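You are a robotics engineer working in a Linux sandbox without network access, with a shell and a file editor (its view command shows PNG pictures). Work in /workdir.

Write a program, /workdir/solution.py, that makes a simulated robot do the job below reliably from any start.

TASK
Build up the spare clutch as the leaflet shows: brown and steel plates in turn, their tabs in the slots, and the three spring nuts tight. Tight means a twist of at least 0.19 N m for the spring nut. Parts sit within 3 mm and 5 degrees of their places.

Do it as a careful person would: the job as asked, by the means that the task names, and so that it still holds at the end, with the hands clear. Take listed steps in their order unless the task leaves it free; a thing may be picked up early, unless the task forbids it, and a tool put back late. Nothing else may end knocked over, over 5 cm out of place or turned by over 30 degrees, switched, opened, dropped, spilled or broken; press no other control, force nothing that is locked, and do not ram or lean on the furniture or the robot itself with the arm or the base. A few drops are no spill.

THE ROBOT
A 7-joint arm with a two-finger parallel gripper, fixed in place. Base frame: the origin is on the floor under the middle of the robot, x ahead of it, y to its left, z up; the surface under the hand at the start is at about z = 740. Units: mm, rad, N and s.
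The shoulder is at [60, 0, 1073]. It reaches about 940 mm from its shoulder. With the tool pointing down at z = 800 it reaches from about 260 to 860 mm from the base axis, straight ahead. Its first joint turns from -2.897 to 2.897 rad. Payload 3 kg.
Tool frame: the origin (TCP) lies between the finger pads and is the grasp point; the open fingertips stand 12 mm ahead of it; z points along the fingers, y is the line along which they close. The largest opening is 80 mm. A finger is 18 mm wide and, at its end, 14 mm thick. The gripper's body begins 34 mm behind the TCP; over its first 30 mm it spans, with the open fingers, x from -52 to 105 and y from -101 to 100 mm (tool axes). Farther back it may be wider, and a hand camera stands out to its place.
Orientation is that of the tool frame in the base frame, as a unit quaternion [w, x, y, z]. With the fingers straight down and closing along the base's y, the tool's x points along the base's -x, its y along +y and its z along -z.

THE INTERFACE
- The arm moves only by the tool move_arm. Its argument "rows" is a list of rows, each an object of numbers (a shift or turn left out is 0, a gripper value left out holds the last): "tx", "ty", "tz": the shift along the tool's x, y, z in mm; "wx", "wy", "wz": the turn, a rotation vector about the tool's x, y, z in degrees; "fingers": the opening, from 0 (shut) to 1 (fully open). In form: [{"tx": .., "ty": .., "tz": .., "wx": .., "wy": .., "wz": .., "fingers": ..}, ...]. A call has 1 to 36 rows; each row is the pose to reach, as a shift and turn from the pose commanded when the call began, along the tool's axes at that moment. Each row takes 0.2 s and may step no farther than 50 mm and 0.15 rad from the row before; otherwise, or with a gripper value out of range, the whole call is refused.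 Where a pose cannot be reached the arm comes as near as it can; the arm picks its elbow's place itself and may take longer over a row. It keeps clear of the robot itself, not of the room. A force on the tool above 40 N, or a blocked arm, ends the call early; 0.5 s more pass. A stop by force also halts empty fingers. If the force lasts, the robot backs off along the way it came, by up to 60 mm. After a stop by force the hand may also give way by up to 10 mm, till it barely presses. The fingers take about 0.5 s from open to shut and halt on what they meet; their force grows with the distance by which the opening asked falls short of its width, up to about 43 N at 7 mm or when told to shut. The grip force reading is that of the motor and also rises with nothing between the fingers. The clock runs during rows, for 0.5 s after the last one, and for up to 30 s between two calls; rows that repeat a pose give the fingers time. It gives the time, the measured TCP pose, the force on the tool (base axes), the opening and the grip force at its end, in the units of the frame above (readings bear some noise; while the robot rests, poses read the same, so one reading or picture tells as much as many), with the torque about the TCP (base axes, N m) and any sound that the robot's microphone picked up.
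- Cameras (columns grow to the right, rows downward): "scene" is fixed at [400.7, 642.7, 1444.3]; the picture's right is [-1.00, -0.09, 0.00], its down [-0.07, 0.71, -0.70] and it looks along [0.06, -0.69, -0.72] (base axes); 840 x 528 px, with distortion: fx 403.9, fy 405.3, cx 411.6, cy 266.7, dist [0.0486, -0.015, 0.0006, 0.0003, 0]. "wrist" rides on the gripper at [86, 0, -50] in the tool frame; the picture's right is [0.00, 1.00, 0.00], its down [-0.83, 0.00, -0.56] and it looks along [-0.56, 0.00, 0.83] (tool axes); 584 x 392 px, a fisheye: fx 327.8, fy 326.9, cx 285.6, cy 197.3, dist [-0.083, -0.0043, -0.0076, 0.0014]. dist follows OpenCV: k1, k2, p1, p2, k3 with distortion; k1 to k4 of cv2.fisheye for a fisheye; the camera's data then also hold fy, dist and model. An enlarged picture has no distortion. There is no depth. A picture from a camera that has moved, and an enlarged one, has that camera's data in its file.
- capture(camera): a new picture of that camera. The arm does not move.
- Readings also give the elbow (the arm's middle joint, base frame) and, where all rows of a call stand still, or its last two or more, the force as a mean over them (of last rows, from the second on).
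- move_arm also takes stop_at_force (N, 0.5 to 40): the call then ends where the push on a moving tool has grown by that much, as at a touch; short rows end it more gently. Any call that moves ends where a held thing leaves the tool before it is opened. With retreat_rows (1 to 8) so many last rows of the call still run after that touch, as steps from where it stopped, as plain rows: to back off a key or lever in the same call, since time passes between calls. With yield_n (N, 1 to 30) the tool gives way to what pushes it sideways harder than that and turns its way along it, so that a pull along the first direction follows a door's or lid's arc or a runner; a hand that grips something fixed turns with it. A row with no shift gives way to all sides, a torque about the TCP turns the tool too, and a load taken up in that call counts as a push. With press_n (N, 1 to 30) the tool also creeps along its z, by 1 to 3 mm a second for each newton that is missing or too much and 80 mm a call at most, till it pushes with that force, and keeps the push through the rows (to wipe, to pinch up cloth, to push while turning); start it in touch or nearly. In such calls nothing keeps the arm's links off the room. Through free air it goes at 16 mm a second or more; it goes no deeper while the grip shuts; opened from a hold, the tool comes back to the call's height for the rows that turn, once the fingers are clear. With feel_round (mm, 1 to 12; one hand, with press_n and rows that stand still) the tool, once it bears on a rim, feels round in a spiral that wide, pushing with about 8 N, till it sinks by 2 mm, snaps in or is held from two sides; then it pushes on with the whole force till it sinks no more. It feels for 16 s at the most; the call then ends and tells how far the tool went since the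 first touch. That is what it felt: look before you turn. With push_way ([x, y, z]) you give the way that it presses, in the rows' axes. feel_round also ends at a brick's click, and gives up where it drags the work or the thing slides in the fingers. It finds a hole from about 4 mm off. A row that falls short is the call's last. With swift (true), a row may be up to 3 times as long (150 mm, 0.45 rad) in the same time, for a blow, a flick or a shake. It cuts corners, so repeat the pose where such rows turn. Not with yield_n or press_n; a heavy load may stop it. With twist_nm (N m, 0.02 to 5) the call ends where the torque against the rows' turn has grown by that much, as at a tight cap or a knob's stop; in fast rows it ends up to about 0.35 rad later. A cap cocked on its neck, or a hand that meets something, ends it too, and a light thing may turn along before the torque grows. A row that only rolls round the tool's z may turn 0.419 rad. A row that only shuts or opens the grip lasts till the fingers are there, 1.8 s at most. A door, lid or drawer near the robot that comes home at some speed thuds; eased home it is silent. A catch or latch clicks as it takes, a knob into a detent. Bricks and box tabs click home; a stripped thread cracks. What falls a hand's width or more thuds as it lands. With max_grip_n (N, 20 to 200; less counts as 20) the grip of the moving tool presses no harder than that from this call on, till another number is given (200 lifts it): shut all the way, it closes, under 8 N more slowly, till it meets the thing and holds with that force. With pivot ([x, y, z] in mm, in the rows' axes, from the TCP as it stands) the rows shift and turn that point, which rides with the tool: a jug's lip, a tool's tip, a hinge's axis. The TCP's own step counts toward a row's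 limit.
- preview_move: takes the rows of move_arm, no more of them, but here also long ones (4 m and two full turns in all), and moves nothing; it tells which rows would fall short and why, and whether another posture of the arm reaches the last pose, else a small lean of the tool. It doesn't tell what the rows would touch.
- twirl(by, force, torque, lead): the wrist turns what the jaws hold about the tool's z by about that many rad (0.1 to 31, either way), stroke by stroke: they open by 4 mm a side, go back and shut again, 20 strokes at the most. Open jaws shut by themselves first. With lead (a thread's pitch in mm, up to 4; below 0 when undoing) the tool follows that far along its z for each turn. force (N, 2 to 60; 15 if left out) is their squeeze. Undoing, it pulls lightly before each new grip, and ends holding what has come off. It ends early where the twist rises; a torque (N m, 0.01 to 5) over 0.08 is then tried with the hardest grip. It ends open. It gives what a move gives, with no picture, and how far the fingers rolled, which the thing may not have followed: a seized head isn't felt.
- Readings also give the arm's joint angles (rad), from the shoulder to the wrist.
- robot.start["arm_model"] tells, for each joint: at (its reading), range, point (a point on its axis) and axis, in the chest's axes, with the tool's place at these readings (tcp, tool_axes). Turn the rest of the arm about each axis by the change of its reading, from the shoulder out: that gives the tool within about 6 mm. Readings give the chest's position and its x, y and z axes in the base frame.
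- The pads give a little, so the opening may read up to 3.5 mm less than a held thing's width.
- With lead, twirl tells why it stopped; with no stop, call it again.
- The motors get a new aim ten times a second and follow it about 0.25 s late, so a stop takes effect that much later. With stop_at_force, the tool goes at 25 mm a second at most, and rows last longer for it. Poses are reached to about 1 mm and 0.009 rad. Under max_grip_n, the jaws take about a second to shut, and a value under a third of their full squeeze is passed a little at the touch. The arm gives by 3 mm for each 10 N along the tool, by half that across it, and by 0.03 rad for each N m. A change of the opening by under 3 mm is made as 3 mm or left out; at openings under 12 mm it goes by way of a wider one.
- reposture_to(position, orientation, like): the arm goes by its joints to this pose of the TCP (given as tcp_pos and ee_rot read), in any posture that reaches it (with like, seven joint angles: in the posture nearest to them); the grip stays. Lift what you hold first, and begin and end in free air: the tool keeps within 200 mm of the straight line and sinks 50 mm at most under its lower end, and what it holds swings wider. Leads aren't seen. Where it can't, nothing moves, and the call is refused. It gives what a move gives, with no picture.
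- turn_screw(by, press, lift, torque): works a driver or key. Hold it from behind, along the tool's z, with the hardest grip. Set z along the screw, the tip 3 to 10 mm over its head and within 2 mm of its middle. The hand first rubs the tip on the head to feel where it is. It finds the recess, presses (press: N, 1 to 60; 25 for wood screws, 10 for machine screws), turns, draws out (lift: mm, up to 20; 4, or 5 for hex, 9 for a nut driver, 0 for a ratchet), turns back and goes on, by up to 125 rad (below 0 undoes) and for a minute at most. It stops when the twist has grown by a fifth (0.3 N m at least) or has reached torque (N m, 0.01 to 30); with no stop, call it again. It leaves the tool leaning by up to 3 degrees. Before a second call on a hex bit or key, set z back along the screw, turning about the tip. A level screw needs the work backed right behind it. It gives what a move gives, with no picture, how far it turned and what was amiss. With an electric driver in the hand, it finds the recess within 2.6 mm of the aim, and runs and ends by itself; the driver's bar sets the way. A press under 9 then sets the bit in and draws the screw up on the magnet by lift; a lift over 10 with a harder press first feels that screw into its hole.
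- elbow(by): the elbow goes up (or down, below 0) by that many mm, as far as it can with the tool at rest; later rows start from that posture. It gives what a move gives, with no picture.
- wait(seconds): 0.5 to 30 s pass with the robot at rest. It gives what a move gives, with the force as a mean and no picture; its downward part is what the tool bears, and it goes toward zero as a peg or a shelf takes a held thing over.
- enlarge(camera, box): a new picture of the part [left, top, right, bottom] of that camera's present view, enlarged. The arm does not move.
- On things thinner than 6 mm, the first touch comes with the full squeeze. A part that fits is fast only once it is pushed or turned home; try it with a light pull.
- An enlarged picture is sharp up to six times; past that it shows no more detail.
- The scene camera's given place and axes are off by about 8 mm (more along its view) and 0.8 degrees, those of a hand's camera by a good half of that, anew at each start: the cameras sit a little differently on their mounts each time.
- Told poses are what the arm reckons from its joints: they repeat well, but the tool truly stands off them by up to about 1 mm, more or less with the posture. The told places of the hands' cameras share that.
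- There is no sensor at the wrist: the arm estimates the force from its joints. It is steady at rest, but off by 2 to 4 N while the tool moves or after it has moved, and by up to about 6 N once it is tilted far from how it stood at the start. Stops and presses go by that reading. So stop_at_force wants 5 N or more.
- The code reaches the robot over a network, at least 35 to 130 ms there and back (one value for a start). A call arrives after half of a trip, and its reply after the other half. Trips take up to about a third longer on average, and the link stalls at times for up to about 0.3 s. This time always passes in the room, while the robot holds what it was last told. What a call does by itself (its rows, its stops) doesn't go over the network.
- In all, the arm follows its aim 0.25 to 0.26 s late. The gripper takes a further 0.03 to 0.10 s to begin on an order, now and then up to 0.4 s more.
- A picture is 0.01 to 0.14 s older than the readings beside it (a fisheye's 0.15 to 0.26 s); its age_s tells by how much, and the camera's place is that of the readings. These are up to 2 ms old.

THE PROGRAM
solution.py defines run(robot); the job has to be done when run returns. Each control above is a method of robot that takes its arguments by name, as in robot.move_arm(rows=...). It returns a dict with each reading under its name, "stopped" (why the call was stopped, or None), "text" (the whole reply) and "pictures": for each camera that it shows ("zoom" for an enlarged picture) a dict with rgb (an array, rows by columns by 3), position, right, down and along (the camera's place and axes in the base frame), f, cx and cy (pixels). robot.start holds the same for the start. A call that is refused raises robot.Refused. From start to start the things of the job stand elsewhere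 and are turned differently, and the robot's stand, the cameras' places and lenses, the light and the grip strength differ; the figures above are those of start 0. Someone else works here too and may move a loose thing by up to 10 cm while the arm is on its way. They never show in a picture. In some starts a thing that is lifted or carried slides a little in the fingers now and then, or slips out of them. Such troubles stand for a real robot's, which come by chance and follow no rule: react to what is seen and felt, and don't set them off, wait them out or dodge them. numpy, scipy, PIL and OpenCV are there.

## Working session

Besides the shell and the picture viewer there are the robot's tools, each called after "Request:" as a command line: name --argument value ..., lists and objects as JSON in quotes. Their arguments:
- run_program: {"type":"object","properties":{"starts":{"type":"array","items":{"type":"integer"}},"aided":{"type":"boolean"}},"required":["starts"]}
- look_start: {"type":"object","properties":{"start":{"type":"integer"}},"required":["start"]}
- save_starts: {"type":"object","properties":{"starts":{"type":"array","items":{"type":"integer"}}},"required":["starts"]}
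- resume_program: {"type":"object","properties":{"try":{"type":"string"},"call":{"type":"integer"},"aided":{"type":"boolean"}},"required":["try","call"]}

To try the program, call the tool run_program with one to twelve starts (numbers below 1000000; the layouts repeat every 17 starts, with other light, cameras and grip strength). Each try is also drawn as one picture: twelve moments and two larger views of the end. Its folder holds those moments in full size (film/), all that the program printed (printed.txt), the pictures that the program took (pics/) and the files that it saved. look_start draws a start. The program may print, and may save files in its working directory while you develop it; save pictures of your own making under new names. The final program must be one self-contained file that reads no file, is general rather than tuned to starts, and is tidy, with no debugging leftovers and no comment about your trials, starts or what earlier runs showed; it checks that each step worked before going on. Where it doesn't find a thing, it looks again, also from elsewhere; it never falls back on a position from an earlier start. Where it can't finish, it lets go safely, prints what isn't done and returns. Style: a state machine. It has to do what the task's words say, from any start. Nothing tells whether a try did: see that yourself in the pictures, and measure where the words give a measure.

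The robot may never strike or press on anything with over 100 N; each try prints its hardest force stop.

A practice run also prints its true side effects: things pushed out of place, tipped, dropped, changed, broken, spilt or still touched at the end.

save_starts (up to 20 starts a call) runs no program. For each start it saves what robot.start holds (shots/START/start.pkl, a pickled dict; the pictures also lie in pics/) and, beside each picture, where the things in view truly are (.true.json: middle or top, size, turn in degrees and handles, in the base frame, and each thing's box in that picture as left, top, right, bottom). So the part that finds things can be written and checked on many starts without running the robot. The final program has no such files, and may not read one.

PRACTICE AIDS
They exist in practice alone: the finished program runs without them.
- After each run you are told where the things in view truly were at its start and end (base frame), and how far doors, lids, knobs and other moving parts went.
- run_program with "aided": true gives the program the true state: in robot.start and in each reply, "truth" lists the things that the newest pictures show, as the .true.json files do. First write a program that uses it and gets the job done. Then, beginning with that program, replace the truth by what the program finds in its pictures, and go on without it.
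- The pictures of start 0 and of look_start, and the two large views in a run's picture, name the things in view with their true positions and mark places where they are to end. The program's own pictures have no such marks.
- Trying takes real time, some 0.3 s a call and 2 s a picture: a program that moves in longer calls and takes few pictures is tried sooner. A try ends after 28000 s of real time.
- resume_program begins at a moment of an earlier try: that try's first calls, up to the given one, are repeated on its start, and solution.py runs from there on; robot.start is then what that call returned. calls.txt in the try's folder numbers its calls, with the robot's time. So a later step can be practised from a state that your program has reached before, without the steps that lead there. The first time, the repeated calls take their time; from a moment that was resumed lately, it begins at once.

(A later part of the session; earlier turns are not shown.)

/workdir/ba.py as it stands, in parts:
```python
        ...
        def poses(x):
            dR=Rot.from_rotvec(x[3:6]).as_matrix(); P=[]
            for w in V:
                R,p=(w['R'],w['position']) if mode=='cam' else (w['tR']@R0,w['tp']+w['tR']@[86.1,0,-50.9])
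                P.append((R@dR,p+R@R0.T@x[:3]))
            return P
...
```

```bash
mkdir -p /workdir/src; cd /workdir/src; cat > 10_geometry.py <<'EOF'
import itertools
import math

import cv2
import numpy as np
from scipy import ndimage, optimize
from scipy.spatial.transform import Rotation

# ----------------------------------------------------------------------------------------------
# Geometry. Poses are 4 x 4 matrices, lengths are in mm, angles in degrees.
# ----------------------------------------------------------------------------------------------

UP = np.array([0.0, 0.0, 1.0])


def pose(position=(0, 0, 0), rotation=None):
    result = np.eye(4)
    result[:3, 3] = position
    if rotation is not None:
        result[:3, :3] = rotation
    return result


def turn(x=0.0, y=0.0, z=0.0):
    """The rotation matrix of a rotation vector."""
    return cv2.Rodrigues(np.radians([x, y, z]).astype(float))[0]


def turn_vector(rotation):
    return Rotation.from_matrix(rotation[:3, :3]).as_rotvec(degrees=True)


def turn_onto(source, target):
    """The smallest rotation that takes one direction to another."""
    axis = np.cross(source, target)
    size = np.linalg.norm(axis)
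    return turn(*(axis / size * angle_between(source, target))) if size > 1e-9 else np.eye(3)


def inverse(frame):
    return pose(-frame[:3, :3].T @ frame[:3, 3], frame[:3, :3].T)


def apply(frame, points):
    return np.asarray(points, float) @ frame[:3, :3].T + frame[:3, 3]


def shifted(frame, shift):
    return pose(frame[:3, 3] + shift, frame[:3, :3])


def raised(frame, height):
    return shifted(frame, height * UP)


def unit(vector):
    return np.asarray(vector, float) / (np.linalg.norm(vector, axis=-1, keepdims=True) + 1e-12)


def angle_between(a, b):
    return math.degrees(math.atan2(np.linalg.norm(np.cross(a, b)), np.dot(a, b)))


def heading(vector):
    return math.degrees(math.atan2(vector[1], vector[0]))


def polar(radius, angle, z=0.0):
    return np.array([radius * math.cos(math.radians(angle)), radius * math.sin(math.radians(angle)), z])


def wrap(angle, period=360.0):
    return (angle + period / 2) % period - period / 2


def tilt_of(frame):
    return angle_between(frame[:3, 2], UP)


def flat_distance(a, b):
    return math.hypot(a[0] - b[0], a[1] - b[1])


def hand_rotation(yaw, pitch=0.0):
    """Fingers down, the camera looking along yaw. A positive pitch leans the hand away from the
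    camera, so that the camera rises and looks down more steeply."""
    return turn(z=yaw) @ turn(y=pitch) @ np.diag([-1.0, 1.0, -1.0])


class Setback(Exception):
    """A step did not work out; the message says how."""


EOF
cat > 20_arm.py <<'EOF'
# ----------------------------------------------------------------------------------------------
# The arm
# ----------------------------------------------------------------------------------------------

FULL_GAP = 80.0
FINGERTIP = 12.0
MAX_ROWS = 36
YAW_MIDDLE = 45.0       # the middle of the last joint's range, as a yaw from the arm's own heading


class Kinematics:
    """Tells whether the arm reaches a pose with some room left in every joint."""

    MARGIN = np.array([0.15, 0.1, 0.3, 0.1, 0.3, 0.25, 0.25])
    STRETCHED_ELBOW = 0.62

    def __init__(self, start):
        model = start["arm_model"]
        chest = pose(start["chest position"])
        self.zero = np.array(model["at"])
        self.points = apply(chest, model["point"])
        self.axes = unit(model["axis"])
        self.tool = chest @ pose(model["tcp"], Rotation.from_matrix(np.array(model["tool_axes"]).T).as_matrix())
        self.shoulder = self.points[1]
        self.low, self.high = np.array(model["range"]).T + [self.MARGIN, -self.MARGIN]
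        self.low[3] = self.STRETCHED_ELBOW

    def forward(self, joints):
        frame = np.eye(4)
        axes, points = np.zeros((7, 3)), np.zeros((7, 3))
        for i in range(7):
            axes[i], points[i] = frame[:3, :3] @ self.axes[i], apply(frame, self.points[i])
            rotation = cv2.Rodrigues(self.axes[i] * (joints[i] - self.zero[i]))[0]
            frame = frame @ pose(self.points[i] - rotation @ self.points[i], rotation)
        return frame @ self.tool, axes, points

    def bearing(self, position):
        return heading(position - self.shoulder)

    def split(self, frame):
        """A tool pose's yaw, counted the way the last joint can turn, and its lean from that yaw."""
        lean = turn_onto(-UP, frame[:3, 2])
        middle = self.bearing(frame[:3, 3]) + YAW_MIDDLE
        return middle + wrap(heading(-(lean.T @ frame[:3, 0])) - middle), turn_vector(lean)

    def solve(self, frame):
        """The joint angles of an elbow-up posture at this pose, or None."""
        bearing = self.bearing(frame[:3, 3])
        yaw, lean = self.split(frame)
        joints = np.array([math.radians(bearing), 0.3, 0.0, 2.1, 0.0, 0.75, math.radians(bearing - yaw)])
        stiffness = np.array([1.0, 1.0, 0.3, 1.0, 1.0, 1.0, 1.0])
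        for share in [0.0, 0.25, 0.5, 0.75] + [1.0] * 16:
            now, axes, points = self.forward(joints)
            rotation = turn(*(share * lean)) @ hand_rotation(yaw)
            error = np.r_[(frame[:3, 3] - now[:3, 3]) / 300, cv2.Rodrigues(rotation @ now[:3, :3].T)[0].ravel()]
            if share == 1.0 and np.abs(error).max() < 1e-3:
                return joints
            jacobian = np.vstack([np.cross(axes, now[:3, 3] - points).T / 300, axes.T]) * stiffness
            step = stiffness * (jacobian.T @ np.linalg.solve(jacobian @ jacobian.T + 1e-4 * np.eye(6), error))
            joints = np.clip(joints + step * min(1.0, 0.5 / np.abs(step).max()), self.low, self.high)
        return None

    def reaches(self, *frames):
        return all(self.solve(frame) is not None for frame in frames)


class Arm:
    """Moves the tool to poses in the base frame and keeps the latest readings."""

    def __init__(self, robot):
        self.robot = robot
        self.kinematics = Kinematics(robot.start)
        self.read(robot.start)

    def read(self, reply):
        w, x, y, z = reply["ee_rot"]
        self.reply = reply
        self.pose = pose(reply["tcp_pos"], Rotation.from_quat([x, y, z, w]).as_matrix())
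        self.position = self.pose[:3, 3]
        self.gap = reply["finger_gap"]
        self.force = np.array(reply.get("mean force", reply["force"]))
        return reply

    def send(self, frames, gap=None, **options):
        """Runs through the poses. Tells whether it came to the last one without a stop."""
        origin = self.pose
        for first in range(0, len(frames), MAX_ROWS):
            chunk = frames[first:first + MAX_ROWS]
            rows = []
            for frame in chunk:
                relative = inverse(origin) @ frame
                values = np.round(np.r_[relative[:3, 3], turn_vector(relative)], 3).tolist()
                rows.append(dict(zip(("tx", "ty", "tz", "wx", "wy", "wz"), values)))
                if gap is not None:
                    rows[-1]["fingers"] = float(np.clip(gap / FULL_GAP, 0.0, 1.0))
            reply = self.read(self.robot.move_arm(rows=rows, **options))
            if reply["stopped"] or "out of reach" in reply["text"]:
                return False
            origin = chunk[-1]
        return True

    def path(self, start, goal, stride=40.0, swing=7.5):
        """Poses along a straight line that sets out and arrives gently."""
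        (yaw_0, lean_0), (yaw_1, lean_1) = self.kinematics.split(start), self.kinematics.split(goal)
        shift = goal[:3, 3] - start[:3, 3]
        rows = max(np.linalg.norm(shift) / stride, (abs(yaw_1 - yaw_0) + np.linalg.norm(lean_1 - lean_0)) / swing)
        count = math.ceil(rows + 1.0)
        speeds = np.minimum(1.0, np.minimum(np.arange(count) + 0.5, count - np.arange(count) - 0.5))
        return [pose(start[:3, 3] + s * shift,
                     turn(*(lean_0 + s * (lean_1 - lean_0))) @ hand_rotation(yaw_0 + s * (yaw_1 - yaw_0)))
                for s in np.cumsum(speeds) / speeds.sum()]

    def go(self, *goals, stride=40.0, gap=None, rest=2, **options):
        """Goes through the goals and comes to rest; a stop on the way is a setback."""
        frames = [self.pose]
        for goal in goals:
            frames += self.path(frames[-1], goal, stride)
        if not self.send(frames[1:] + [goals[-1]] * rest, gap, **options):
            raise Setback("the arm stopped on its way: %s" % (self.reply["stopped"] or "out of reach"))

    def feel(self, goal, force=6.0, stride=2.0):
        """Creeps towards the goal. Tells whether it met something on the way."""
        return not self.send(self.path(self.pose, goal, stride, 2.0) + [goal], stop_at_force=force)

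    def fingers(self, gap, rows=3, **options):
        self.send([self.pose] * rows, gap, **options)

    def wait(self, seconds=0.5):
        self.read(self.robot.wait(seconds=seconds))


EOF
cat > 30_shapes.py <<'EOF'
# ----------------------------------------------------------------------------------------------
# The shapes of the things, as the edges that a camera sees of them
# ----------------------------------------------------------------------------------------------

def arc(radius, z, count, centre=(0, 0), first=0.0, last=360.0):
    """Edge samples: rows of a point and the edge's direction there."""
    a = np.radians(first + (last - first) * (np.arange(count) + 0.5) / count)
    return np.c_[centre[0] + radius * np.cos(a), centre[1] + radius * np.sin(a), np.full(count, z),
                 -np.sin(a), np.cos(a), np.zeros(count)]


def line(start, end, count):
    start, end = np.array(start, float), np.array(end, float)
    share = (np.arange(count)[:, None] + 0.5) / count
    return np.c_[start + share * (end - start), np.tile(unit(end - start), (count, 1))]


def repeated(edges, times):
    edges = np.vstack(edges)
    rotations = [turn(z=360.0 * k / times) for k in range(times)]
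    return np.vstack([np.c_[edges[:, :3] @ r.T, edges[:, 3:] @ r.T] for r in rotations])


def rectangle(x, y, half_x, half_y, z, spacing):
    corners = [(x - half_x, y - half_y, z), (x + half_x, y - half_y, z),
               (x + half_x, y + half_y, z), (x - half_x, y + half_y, z)]
    return np.vstack([line(a, b, max(1, round(math.dist(a, b) / spacing)))
                      for a, b in zip(corners, corners[1:] + corners[:1])])


def cylindrical(points):
    """Radius, angle from the nearest multiple of 60 degrees, and height."""
    x, y, z = np.moveaxis(points, -1, 0)
    return np.hypot(x, y), np.abs(wrap(np.degrees(np.arctan2(y, x)), 60.0)), z


class Shape:
    """Sharp edges, upright tubes (x, y, radius, bottom, top) whose outline depends on the viewer,
    and a test for points within the body, by which hidden edges are left out."""

    def __init__(self, edges, inside=None, tubes=(), depth=70.0):
        self.edges, self.inside, self.tubes = np.vstack(edges), inside, tubes
        self.radius = np.linalg.norm(self.edges[:, :3], axis=1).max()
        self.steps = np.r_[np.arange(0.8, 6.0, 0.6), np.arange(6.0, depth, 1.5)]

    def seen_from(self, eye):
        edges = [self.edges]
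        for x, y, radius, bottom, top in self.tubes:
            towards = eye - (x, y, 0)
            side = math.degrees(math.acos(min(1.0, radius / max(math.hypot(*towards[:2]), 1e-6))))
            for angle in (heading(towards) - side, heading(towards) + side):
                foot = polar(radius, angle) + (x, y, 0)
                edges.append(line(foot + bottom * UP, foot + top * UP, 8))
        edges = np.vstack(edges)
        if self.inside is None:
            return edges
        rays = edges[:, None, :3] + unit(eye - edges[:, :3])[:, None] * self.steps[:, None]
        return edges[~self.inside(rays).any(axis=1)]


# The basket's frame: on its axis, on its floor; slots at multiples of 60 degrees from x, label at +y.
BASKET_FLOOR = 44.0                                     # above the table
BASE_TOP, BASE_HALF = -33.0, 80.0
WALL = (52.9, 57.5, 19.0, 7.5)                          # inner radius, outer radius, height, half a slot
HUB = (31.5, 36.5, 12.0, 7.1)
BOSS_TOP, BOSS_RADIUS = 6.0, 10.6
STUD_ANGLES = (30.0, 150.0, 270.0)
STUDS = [polar(22.0, angle) for angle in STUD_ANGLES]
STUD_SHOULDER, STUD_TOP = 30.5, 46.0
CHAMFER = 1.3


def crown_edges(inner, outer, height, slot):
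    rim = height - CHAMFER
    edges = [arc(radius, z, 12, first=end, last=60 - end) for radius, z, end in (
        (inner, rim, slot), (outer, rim, slot), (inner, 0, slot),
        (inner + CHAMFER, height, slot + 2), (outer - CHAMFER, height, slot + 2))]
    for angle in (slot, 60 - slot):
        edges += [line(polar(inner, angle, 0), polar(inner, angle, rim), 5),
                  line(polar(outer, angle, 0), polar(outer, angle, rim), 5),
                  line(polar(inner, angle, rim), polar(outer, angle, rim), 4),
                  line(polar(inner, angle, 0), polar(outer, angle, 0), 2)]
    return repeated(edges, 6)


def inside_basket(points):
    r, angle, z = cylindrical(points)
    inside = (z < -0.1) & (z > -22) & (r < np.where(z < -8, 67.0, 57.4))
    for inner, outer, height, slot in (WALL, HUB):
        depth = np.minimum(np.minimum(r - inner, outer - r), np.radians(angle - slot) * r)
        inside |= (depth > 0.1) & (z > -1) & (z < height - 0.1) & (z < height - CHAMFER + depth - 0.1)
    inside |= (z > -1) & (z < BOSS_TOP - 0.1) & (r > 4.2) & (r < 9.1)
    for x, y, _ in STUDS:
        thickness = np.where(z < STUD_SHOULDER, 3.8, 2.8)
        inside |= (z > -1) & (z < STUD_TOP - 0.1) & (np.hypot(points[..., 0] - x, points[..., 1] - y) < thickness)
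    return inside


BASKET = Shape(
    [crown_edges(*WALL), crown_edges(*HUB), arc(4.2, BOSS_TOP, 16), arc(3.1, BOSS_TOP - 1.1, 16),
     repeated([line(polar(BOSS_RADIUS, 0, z), polar(BOSS_RADIUS, 60, z), 5) for z in (0, BOSS_TOP)], 6),
     repeated([line((BASE_HALF, -68, BASE_TOP), (BASE_HALF, 68, BASE_TOP), 30)], 4)]
    + [arc(radius, z, 14, stud) for stud in STUDS for radius, z in ((2.0, STUD_TOP), (4.0, STUD_SHOULDER), (4.0, 0))],
    inside_basket,
    [(x, y, radius, bottom, top) for x, y, _ in STUDS
     for radius, bottom, top in ((4.0, 1, STUD_SHOULDER - 1), (3.0, STUD_SHOULDER + 3, STUD_TOP - 2))])

# The plates' frames: on the axis, on the underside; tabs at multiples of 60 degrees from x.
RING_INNER, RING_OUTER = 37.5, 51.8
BROWN_THICKNESS, STEEL_THICKNESS = 3.0, 2.0


def inside_ring(thickness):
    def inside(points):
        r, z = np.hypot(points[..., 0], points[..., 1]), points[..., 2]
        return (r > RING_INNER + 0.1) & (r < RING_OUTER - 0.1) & (z > 0.05) & (z < thickness - 0.05)
    return inside


def tab_edges(root, tip, half_width, z):
    return [line((tip, -half_width, z), (tip, half_width, z), 7)] + [
        line((root, y, z), (tip, y, z), 5) for y in (-half_width, half_width)]


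BROWN = Shape(
    [arc(38.3, BROWN_THICKNESS, 72), arc(RING_INNER, 0.3, 60),
     repeated([arc(RING_OUTER, z, 12, first=8, last=52) for z in (0, BROWN_THICKNESS)], 6),
     repeated(tab_edges(52.3, 57.5, 6.5, 2.2), 6),
     repeated([line((39.5, y, BROWN_THICKNESS), (50.5, y, BROWN_THICKNESS), 4) for y in (-0.77, 0.77)], 18)],
    inside_ring(BROWN_THICKNESS), depth=8.0)

STEEL = Shape(
    [arc(RING_OUTER, z, 84) for z in (0, STEEL_THICKNESS)]
    + [repeated([arc(RING_INNER, z, 10, first=7, last=53) for z in (0, STEEL_THICKNESS)]
                + tab_edges(37.0, 32.45, 3.5, STEEL_THICKNESS), 6)],
    inside_ring(STEEL_THICKNESS), depth=8.0)

# The pressure plate's frame: on the axis, on the underside; its holes lie where the basket's studs do.
COVER_RADIUS, COVER_THICKNESS, KNOB_RADIUS, KNOB_TOP = 51.6, 3.6, 11.5, 20.0


def inside_cover(points):
    r, _, z = cylindrical(points)
    inside = (r < COVER_RADIUS - 0.1) & (z > 0.1) & (z < COVER_THICKNESS - 0.3)
    for x, y, _ in STUDS:
        inside &= np.hypot(points[..., 0] - x, points[..., 1] - y) > 4.6
    return inside | (r < KNOB_RADIUS - 0.2) & (z > 0.1) & (z < KNOB_TOP - 0.2) & (r + z < KNOB_RADIUS + KNOB_TOP - 1.2)


COVER = Shape(
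    [arc(COVER_RADIUS, 0, 72), arc(COVER_RADIUS, 3.4, 72), arc(47.8, 4.9, 48), arc(42.1, 4.9, 48),
     arc(KNOB_RADIUS - 1, KNOB_TOP, 24), arc(KNOB_RADIUS, KNOB_TOP - 1, 24), arc(KNOB_RADIUS, COVER_THICKNESS, 24),
     repeated([line((x, 13, 4.9), (x, 41, 4.9), 8) for x in (-1.0, 1.0)], 3)]
    + [arc(4.5, z, 24, stud) for stud in STUDS for z in (0, COVER_THICKNESS)],
    inside_cover, [(0, 0, KNOB_RADIUS, 5, KNOB_TOP - 1)], depth=45.0)

# The small parts' frames: on the axis, z upwards as they are fitted.
# The pusher's origin is the middle of its head, the spring's its middle, the nut's its underside.
HEAD_RADIUS, HEAD_HALF, STEM_RADIUS, STEM_END = 8.0, 4.6, 3.0, -10.4
SPRING_RADIUS, SPRING_BORE, SPRING_HALF = 7.5, 5.1, 9.0
FLANGE_RADIUS, FLANGE_TOP, HEX_RADIUS, NUT_TOP, NUT_BORE = 8.5, 1.5, 5.8, 11.0, 3.3


def inside_pusher(points):
    r, _, z = cylindrical(points)
    head = (r < HEAD_RADIUS - 0.1) & (abs(z) < HEAD_HALF - 0.1) & (r + abs(z) < HEAD_RADIUS + HEAD_HALF - 0.7)
    return head | (r < STEM_RADIUS - 0.1) & (z < 0) & (z > STEM_END + 0.5)


def inside_spring(points):
    r, _, z = cylindrical(points)
    return (r < SPRING_RADIUS - 0.3) & (r > SPRING_BORE + 0.3) & (abs(z) < SPRING_HALF - 0.2)


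def inside_nut(points):
    r, angle, z = cylindrical(points)
    hexagon = r * np.cos(np.radians(30 - angle)) < HEX_RADIUS * 0.866 - 0.1
    flange = (r < FLANGE_RADIUS - 0.1) & (z < FLANGE_TOP - 0.1)
    return (z > 0.1) & (z < NUT_TOP - 0.1) & (r > NUT_BORE + 0.1) & (hexagon | flange)


PUSHER = Shape(
    [arc(radius, side * z, 28) for side in (-1, 1)
     for radius, z in ((HEAD_RADIUS, HEAD_HALF - 0.6), (HEAD_RADIUS - 0.6, HEAD_HALF))]
    + [arc(STEM_RADIUS, -HEAD_HALF, 14), arc(STEM_RADIUS, STEM_END + 1, 14), arc(STEM_RADIUS - 1, STEM_END, 14)],
    inside_pusher, [(0, 0, HEAD_RADIUS, -4, 4), (0, 0, STEM_RADIUS, STEM_END + 1, -HEAD_HALF)], depth=20.0)

SPRING = Shape(
    [arc(radius, side * SPRING_HALF, 30) for side in (-1, 1) for radius in (SPRING_RADIUS - 0.2, SPRING_BORE)],
    inside_spring, [(0, 0, SPRING_RADIUS - 0.2, -SPRING_HALF + 1, SPRING_HALF - 1)], depth=24.0)

NUT = Shape(
    [arc(FLANGE_RADIUS, 0, 32), arc(FLANGE_RADIUS, FLANGE_TOP, 32), arc(NUT_BORE, NUT_TOP, 18), arc(NUT_BORE, 0, 18),
     repeated([line(polar(HEX_RADIUS, 0, NUT_TOP), polar(HEX_RADIUS, 60, NUT_TOP), 6),
               line(polar(HEX_RADIUS, 0, FLANGE_TOP), polar(HEX_RADIUS, 60, FLANGE_TOP), 3),
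               line(polar(HEX_RADIUS, 0, FLANGE_TOP), polar(HEX_RADIUS, 0, NUT_TOP), 6)], 6)],
    inside_nut, depth=20.0)

# The boards' frames: in the middle of the top face. Fittings are (x, y, half x, half y, height).
BOARD_HALF, BOARD_THICKNESS, RAIL_HEIGHT = 150.0, 9.0, 8.0
PLATE_SEATS = [(73, 73), (-73, -73), (-73, 73), (73, -73)]
SPRING_SEATS = [(75.5, 75), (-71.5, 75)]
PLATE_FITTINGS = [(x + side, y, 3, 49, RAIL_HEIGHT) for x, y in PLATE_SEATS for side in (-28, 28)]
SPRING_FITTINGS = ([(x + side, y, 3, 49, RAIL_HEIGHT) for x, y in SPRING_SEATS for side in (-28, 28)]
                   + [(-119.5, -25, 11.5, 11.5, 12)] + [(x, -25, 4, 4, 8) for x in (-59, -9, 41)]
                   + [(x, -72, 2.8, 2.8, 6) for x in (-119, -71, -23)])


def board_shape(fittings):
    return Shape([repeated([line((BOARD_HALF, -135, 0), (BOARD_HALF, 135, 0), 60)], 4)]
                 + [rectangle(x, y, half_x, half_y, height, 5.0) for x, y, half_x, half_y, height in fittings])


PLATE_BOARD, SPRING_BOARD = board_shape(PLATE_FITTINGS), board_shape(SPRING_FITTINGS)


EOF
cat > 40_vision.py <<'EOF'
# ----------------------------------------------------------------------------------------------
# Pictures
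# ----------------------------------------------------------------------------------------------

# Colours as (log red/green, log blue/green) under neutral light.
GREEN, WOOD, BLUE, GREY = (-0.34, -0.18), (0.17, -0.35), (-0.31, 0.29), (0.0, 0.0)


def camera_pose(picture):
    axes = np.array([picture["right"], picture["down"], picture["along"]]).T
    return pose(picture["position"], Rotation.from_matrix(axes).as_matrix())


def lens_project(lens, local):
    """The pixels of points given in the camera's own frame."""
    k = lens.get("dist")
    if lens.get("model") == "fisheye":
        radius = np.hypot(local[..., 0], local[..., 1]) + 1e-9
        angle = np.arctan2(radius, local[..., 2])
        scale = angle * np.polyval([k[3], k[2], k[1], k[0], 1.0], angle ** 2) / radius
    else:
        scale = 1.0 / np.maximum(local[..., 2], 1e-3)
        if k is not None:
            square = np.minimum((local[..., 0] ** 2 + local[..., 1] ** 2) * scale ** 2, 3.0)
            scale = scale * (1.0 + k[0] * square + k[1] * square ** 2)
    return local[..., :2] * scale[..., None] * (lens["f"], lens.get("fy", lens["f"])) + (lens["cx"], lens["cy"])


def sample(image, pixels):
    pixels = np.clip(pixels, -1e4, 1e4).astype(np.float32)
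    return cv2.remap(image, pixels[..., 0], pixels[..., 1], cv2.INTER_LINEAR, borderMode=cv2.BORDER_REPLICATE)


def chroma(rgb):
    logs = np.log(rgb + 4.0)
    return np.stack([logs[..., 0] - logs[..., 1], logs[..., 2] - logs[..., 1]], axis=-1)


def likeness(colours, colour, spread=0.12):
    return np.exp(-0.5 * ((colours - colour) ** 2).sum(axis=-1) / spread ** 2)


def hand_hides(local, gap):
    """Which of these points, given in the tool's frame, lie within the fingers or the hand."""
    x, y, z = abs(local[..., 0]), abs(local[..., 1]) - gap / 2, local[..., 2]
    flare = np.clip(-6.0 - z, 0.0, 19.0) * 0.65
    finger = (x < 9.6 + flare / 7) & (y > -1.6) & (y < 14.8 + flare) & (z < FINGERTIP + 0.5)
    return finger | (x < 25) & (z < -33)


class Grid:
    """A square of cells on a level plane; columns run along x and rows along y."""

    def __init__(self, centre, half, cell):
        self.cell, self.z = cell, centre[2]
        self.count = 2 * math.ceil(half / cell) + 1
        self.corner = np.array(centre[:2], float) - cell * (self.count // 2)

    def point(self, column, row):
        return np.stack(np.broadcast_arrays(self.corner[0] + self.cell * column, self.corner[1] + self.cell * row,
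                                            self.z), axis=-1)

    def points(self):
        return self.point(*np.meshgrid(np.arange(self.count), np.arange(self.count)))


class View:
    """A picture with the camera's pose, and for the hand's camera the tool's pose and opening."""

    def __init__(self, picture, camera, tool=None, gap=None, cast=(0.0, 0.0)):
        self.lens = {key: value for key, value in picture.items() if key != "rgb"}
        self.rgb = np.asarray(picture["rgb"], np.float32)
        self.camera, self.tool, self.gap, self.cast = camera, tool, gap, np.array(cast)
        self.tones = cv2.GaussianBlur(16.0 * np.sqrt(self.rgb), (0, 0), 0.7)
        grain = np.median(np.linalg.norm(self.tones[::3, 2::3] - self.tones[::3, 1:-1:3], axis=-1))
        self.contrast = max(4.0, 2.5 * grain)

    @property
    def eye(self):
        return self.camera[:3, 3]

    def project(self, points):
        return lens_project(self.lens, (points - self.eye) @ self.camera[:3, :3])

    def pixels_per_mm(self, point):
        local = (point - self.eye) @ self.camera[:3, :3]
        return self.lens["f"] / math.sqrt(abs(local[2]) * np.linalg.norm(local))

    def shows(self, points, margin=4):
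        """Which points lie within the picture and not behind the hand."""
        height, width = self.rgb.shape[:2]
        pixels = self.project(points)
        shown = (pixels > margin).all(axis=-1) & (pixels < (width - 1 - margin, height - 1 - margin)).all(axis=-1)
        shown &= (points - self.eye) @ self.camera[:3, 2] > 1.0
        if self.tool is not None:
            eye = apply(inverse(self.tool), self.eye)
            ray = apply(inverse(self.tool), points) - eye
            for x in (9.5, 5.0, 0.0, -5.0, -9.5):
                share = (x - eye[0]) / np.minimum(ray[..., 0], -1e-6)
                shown &= (share > 1.0) | ~hand_hides(eye + ray * share[..., None], self.gap)
        return shown

    def flatten(self, image, grid):
        """The image as it falls on the grid's plane, and which cells the picture shows."""
        points = grid.points()
        blur = 0.45 * grid.cell * self.pixels_per_mm(points[grid.count // 2, grid.count // 2])
        if blur > 0.6:
            image = cv2.GaussianBlur(image, (0, 0), blur)
        return sample(image, self.project(points)), self.shows(points)

    def colours(self, grid):
        rgb, shown = self.flatten(self.rgb, grid)
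        return chroma(rgb) - self.cast, shown

    def colours_at(self, points):
        return chroma(sample(cv2.blur(self.rgb, (3, 3)), self.project(points)[None])[0]) - self.cast

    def onto_plane(self, points, z):
        rays = points - self.eye
        return self.eye + rays * ((z - self.eye[2]) / rays[..., 2:])

    def balance(self):
        """Takes the colour cast from the green of the table."""
        colours = chroma(cv2.blur(self.rgb, (5, 5))[::3, ::3]).reshape(-1, 2)
        green = np.array(GREEN) + (0.05, -0.08)
        for reach in (0.2, 0.14, 0.1, 0.07):
            near = np.linalg.norm(colours - green, axis=1) < reach
            if near.sum() < 300:
                return
            green = np.median(colours[near], axis=0)
        self.cast = green - GREEN


def visible_edges(shape, frame, view, cover=None):
    """The points and directions of the edges that the view shows of a shape at this pose.
    `cover` tells which points of the room lie within other things that may hide it."""
    edges = shape.seen_from(apply(inverse(frame), view.eye))
    points, directions = apply(frame, edges[:, :3]), edges[:, 3:] @ frame[:3, :3].T
    shown = view.shows(points)
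    if cover is not None:
        steps = np.r_[0.8, 1.5, np.arange(2.5, 70.0, 1.5)]
        shown &= ~cover(points[:, None] + unit(view.eye - points)[:, None] * steps[:, None]).any(axis=1)
    return points[shown], directions[shown]


def search(shape, view, frames, reach, cell, keep=1):
    """Slides the shape, from each of these poses, up to `reach` along x and y over the picture and
    scores how well the picture's edges run along the shape's. Gives the best (score, pose) pairs."""
    centre = frames[0][:3, 3]
    half = math.ceil(1.3 * shape.radius / cell) + 2
    grid = Grid(centre, reach + half * cell, cell)
    tones, shown = view.flatten(view.tones, grid)
    dx, dy = cv2.Sobel(tones, -1, 1, 0, scale=0.25), cv2.Sobel(tones, -1, 0, 1, scale=0.25)
    energy = (dx * dx + dy * dy).sum(axis=-1) + (1.5 * view.contrast) ** 2
    field = np.dstack([(dy * dy - dx * dx).sum(axis=-1), -2 * (dx * dy).sum(axis=-1)]) / energy[..., None]
    field = cv2.GaussianBlur((field * shown[..., None]).astype(np.float32), (0, 0), 0.7)
    found = []
    for frame in frames:
        edges = shape.seen_from(apply(inverse(frame), view.eye))
        points = apply(frame, edges[:, :3])
        flat = view.onto_plane(points, grid.z)
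        along = view.onto_plane(points + 0.1 * edges[:, 3:] @ frame[:3, :3].T, grid.z) - flat
        double = 2 * np.arctan2(along[:, 1], along[:, 0])
        cells = np.clip(np.round((flat - centre)[:, :2] / cell).astype(int) + half, 0, 2 * half)
        template = np.zeros((2 * half + 1, 2 * half + 1, 2), np.float32)
        np.add.at(template, (cells[:, 1], cells[:, 0]), np.c_[np.cos(double), np.sin(double)] / len(cells))
        scores = cv2.matchTemplate(field, template, cv2.TM_CCORR)
        row, column = np.unravel_index(scores.argmax(), scores.shape)
        found.append((float(scores.max()), shifted(frame, grid.point(column + half, row + half) - centre)))
    return sorted(found, key=lambda pair: -pair[0])[:keep]


def nearest_edges(view, points, directions, spread):
    """For each edge sample, the picture's edge next to it: its offset along the sample's normal in
    pixels, how clear it is (0 to 1), and the normals."""
    pixels = view.project(points)
    along = unit(view.project(points + 0.1 * directions) - pixels)
    normals = np.c_[-along[:, 1], along[:, 0]]
    offsets = np.arange(-int(2.5 * spread) - 3, int(2.5 * spread) + 3.1, 0.5)
    across = pixels[:, None] + normals[:, None] * offsets[:, None]
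    profile = sum(sample(view.tones, across + along[:, None] * step) for step in (-2, -1, 0, 1, 2)) / 5
    slope = np.linalg.norm(profile[:, 2:] - profile[:, :-2], axis=2)
    before, peak, after, offsets = slope[:, :-2], slope[:, 1:-1], slope[:, 2:], offsets[2:-2]
    merit = (peak >= before) * (peak > after) * peak ** 2 / (peak ** 2 + view.contrast ** 2)
    merit = merit * np.exp(-0.5 * (offsets / spread) ** 2)
    best = np.arange(len(points)), merit.argmax(axis=1)
    bend = np.minimum(before[best] - 2 * peak[best] + after[best], -1e-6)
    return offsets[best[1]] + np.clip(0.25 * (before[best] - after[best]) / bend, -0.5, 0.5), merit[best], normals


def refine(shape, views, frame, slack, spreads=(1.5, 1.0, 0.7, 0.5, 0.3, 0.2), cover=None, axes=None):
    """Fits the shape's edges to the pictures, starting from `frame`. `slack` says how far the pose
    is expected to be off, along and about `axes` (the base's, if not given); `spreads` how far from
    each edge to look, round by round. Gives the pose and the share of edges that were found."""
    axes = np.eye(3) if axes is None else axes
    total, quality = np.zeros(6), 0.0
    for index, spread in enumerate(list(spreads) + [spreads[-1]]):
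        if index % 3 == 0:
            local = [(apply(inverse(frame), points), directions @ frame[:3, :3])
                     for points, directions in (visible_edges(shape, frame, view, cover) for view in views)]
        normal_matrix = np.diag(1.0 / np.square(slack))
        gradient, merits = -normal_matrix @ total, []
        for view, (points, directions) in zip(views, local):
            if len(points) < 8:
                continue
            points = apply(frame, points)
            pixels = max(1.0, spread * view.pixels_per_mm(frame[:3, 3]))
            offsets, merit, normals = nearest_edges(view, points, directions @ frame[:3, :3].T, pixels)
            slopes = np.stack([((view.project(points + 0.01 * axis) - view.project(points)) * normals).sum(axis=1)
                               for axis in axes.T], axis=1) / 0.01
            jacobian = np.c_[slopes, np.radians(np.cross((points - frame[:3, 3]) @ axes, slopes))]
            weights = merit / (2.0 + 0.5 * pixels) ** 2
            normal_matrix += jacobian.T @ (jacobian * weights[:, None])
            gradient += jacobian.T @ (offsets * weights)
            merits.append(merit)
        if not merits:
            return frame, 0.0
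        step = np.linalg.solve(normal_matrix, gradient)
        total += step
        frame = pose(frame[:3, 3] + axes @ step[:3], turn(*(axes @ step[3:])) @ frame[:3, :3])
        quality = float(np.concatenate(merits).mean())
    return frame, quality


class Eye:
    """The hand's camera and its pose on the tool."""

    def __init__(self, robot, arm):
        self.robot, self.arm = robot, arm
        picture = robot.start["pictures"]["wrist"]
        self.lens = {key: value for key, value in picture.items() if key != "rgb"}
        self.size = np.array(picture["rgb"].shape[1::-1])
        self.mount = inverse(arm.pose) @ camera_pose(picture)
        self.cast = np.zeros(2)

    def view_of(self, picture):
        return View(picture, self.arm.pose @ self.mount, self.arm.pose, self.arm.gap, self.cast)

    def whole(self):
        return self.view_of(self.robot.capture(camera="wrist")["pictures"]["wrist"])

    def zoom(self, centre, radius):
        """An enlarged picture of the ball of this radius about a point."""
        local = apply(inverse(self.arm.pose @ self.mount), centre)
        middle = np.clip(lens_project(self.lens, local), 20, self.size - 20)
        half = max(48.0, self.lens["f"] * math.atan(radius / np.linalg.norm(local)))
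        box = np.r_[np.maximum(middle - half, 0), np.minimum(middle + half, self.size - 1)]
        reply = self.robot.enlarge(camera="wrist", box=[int(round(value)) for value in box])
        return self.view_of(reply["pictures"]["zoom"])

    def aimed_at(self, point, distance, yaw, pitch=0.0, rise=0.0):
        """The tool pose at which the camera sees the point from that far, `rise` degrees above the
        middle of its picture."""
        rotation = hand_rotation(yaw, pitch)
        ray = rotation @ self.mount[:3, :3] @ turn(x=rise) @ UP
        return pose(point - distance * ray - rotation @ self.mount[:3, 3], rotation)


EOF
cd ..; cat > build.py <<'EOF'
import sys,glob
def source(upto='99'):
    return ''.join(open(f).read() for f in sorted(glob.glob('/workdir/src/*.py')) if f.split('/')[-1][:2]<=upto)
def load(upto='99'):
    import types
    m=types.ModuleType('sol'); sys.modules['sol']=m; src=source(upto); open('/workdir/tmp/sol_src.py','w').write(src)
    exec(compile(src,'/workdir/tmp/sol_src.py','exec'),m.__dict__); return m
if __name__=='__main__':
    src=source(sys.argv[1] if len(sys.argv)>1 else '99')
    for f in sys.argv[2:]: src+='\n\n'+open(f).read()
    open('/workdir/solution.py','w').write(src); compile(src,'solution.py','exec'); print(len(src.split('\n')),'lines')
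EOF
python3 - <<'EOF'
import build,pickle,time,numpy as np
S=build.load(); np.set_printoptions(precision=2,suppress=True,linewidth=200)
for s in (0,4):
    st,L=pickle.load(open(f'runs/007_start{s}/log.pkl','rb')); K=S.Kinematics(st)
    for n,kw,r in L[:36]:
        if n=='wait':
            T=K.forward(np.array(r['joint angles']))[0]; t=time.time(); q=K.solve(T)
            print(T[:3,3]-r['tcp_pos'],np.array(r['joint angles']),q,round(time.time()-t,4))
for r in range(820,880,5): print(r,K.solve(S.pose((r,0,767),S.hand_rotation(0))) is not None,end='; ')
EOF
```

```text
[-0.46  0.08 -0.09] [ 0.36  0.09 -0.38  2.44  0.05  0.62 -0.04] [-0.02  0.08 -0.    2.44 -0.    0.62  0.  ] 0.0018
[-0.33  0.48  0.2 ] [ 0.43  0.11 -0.4   2.4   0.07  0.64  0.86] [ 0.02  0.1  -0.    2.4  -0.    0.64  0.92] 0.0014
[-0.33  0.62 -0.66] [ 0.49  0.17 -0.45  2.33  0.12  0.66  1.71] [ 0.03  0.16 -0.    2.33 -0.    0.65  1.79] 0.0012
[-0.04 -0.23  0.46] [ 0.26  0.29 -0.39  2.1   0.4   1.06  0.52] [-0.12  0.27  0.01  2.11  0.28  1.03  0.6 ] 0.0017
[ 0.63 -0.3   0.81] [ 0.2   0.58 -0.26  1.66  0.12  1.5  -0.08] [-0.02  0.56  0.    1.66 -0.    1.49  0.  ] 0.0016
[-0.16 -0.09 -0.43] [ 0.28  0.   -0.3   2.78 -0.01  0.02  0.  ] [-0.02 -0.   -0.    2.78 -0.01  0.02  0.  ] 0.0016
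[ 0.2  -0.39  0.58] [ 0.23  0.11 -0.29  2.4   0.05  0.63 -0.95] [-0.06  0.1   0.    2.4   0.    0.63 -0.91] 0.0012
[-0.14 -0.74 -0.29] [ 0.14  0.16 -0.21  2.33  0.05  0.66 -1.83] [-0.07  0.16 -0.    2.33 -0.    0.66 -1.8 ] 0.0012
[ 0.05  0.41 -0.17] [ 0.4   0.29 -0.34  2.12 -0.18  1.   -0.68] [ 0.08  0.27 -0.01  2.11 -0.28  1.02 -0.6 ] 0.0016
[0.35 0.22 0.51] [ 0.38 -0.05 -0.39  2.49 -0.04  0.7   0.02] [-0.02 -0.05  0.    2.49 -0.    0.7  -0.  ] 0.0012
[ 0.3  -0.07  0.17] [ 0.36  0.21 -0.37  2.38  0.13  0.57 -0.1 ] [-0.02  0.19 -0.    2.38 -0.01  0.57  0.  ] 0.0014
[ 0.03  0.37 -0.33] [ 0.32  0.36 -0.35  2.09  0.14  0.98 -0.11] [-0.02  0.34 -0.    2.09 -0.    0.98 -0.  ] 0.0016
[-0.69  0.06 -0.51] [ 0.71  0.53  0.18  1.75 -0.12  0.87  0.14] [0.87 0.53 0.   1.75 0.   0.86 0.07] 0.0017
[ 0.09 -0.26 -0.19] [ 0.86  0.56  0.04  1.71 -0.03  0.88  0.98] [0.9  0.55 0.   1.7  0.   0.88 0.96] 0.0013
[-0.72  0.49  0.08] [ 0.99  0.62 -0.1   1.59  0.07  0.93  1.8 ] None 0.0045
[-0.58  0.44  0.39] [0.68 0.79 0.15 1.29 0.17 1.31 0.8 ] [0.77 0.78 0.02 1.28 0.26 1.32 0.75] 0.0017
[ 0.25 -0.03 -0.  ] [0.75 1.22 0.18 0.51 0.02 1.84 0.49] None 0.0043
[0.48 0.09 0.59] [ 1.1   0.4  -0.19  2.15 -0.75  0.28  1.25] [ 1.    0.4  -0.09  2.14 -0.83  0.31  1.31] 0.0018
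[-0.46  0.13 -0.27] [ 0.6   0.48  0.3   1.88 -0.33  0.72 -0.14] [ 0.89  0.46 -0.01  1.89 -0.11  0.7  -0.28] 0.0014
[ 0.18 -0.46 -0.21] [ 0.46  0.55  0.44  1.8  -0.43  0.78 -0.98] [ 0.87  0.5  -0.01  1.82 -0.1   0.73 -1.18] 0.0015
[-0.74  0.46 -0.58] [ 0.77  0.79  0.25  1.29 -0.36  1.36 -0.13] [ 0.95  0.77 -0.01  1.3  -0.18  1.33 -0.22] 0.0017
[-0.31 -0.45 -0.95] [ 0.77  0.38  0.18  1.95 -0.22  0.75  0.72] [ 0.95  0.37 -0.01  1.95 -0.12  0.74  0.66] 0.0014
[-0.32  0.42 -0.76] [ 0.76  0.58  0.15  1.79 -0.24  0.71  0.7 ] [ 0.91  0.57 -0.01  1.79 -0.11  0.69  0.61] 0.0014
[-0.13  0.43  0.46] [ 0.7   0.73  0.21  1.46 -0.1   1.1   0.55] [0.86 0.72 0.   1.46 0.05 1.1  0.47] 0.0015
820 True; 825 True; 830 True; 835 True; 840 True; 845 True; 850 True; 855 True; 860 False; 865 False; 870 False; 875 False; 
```

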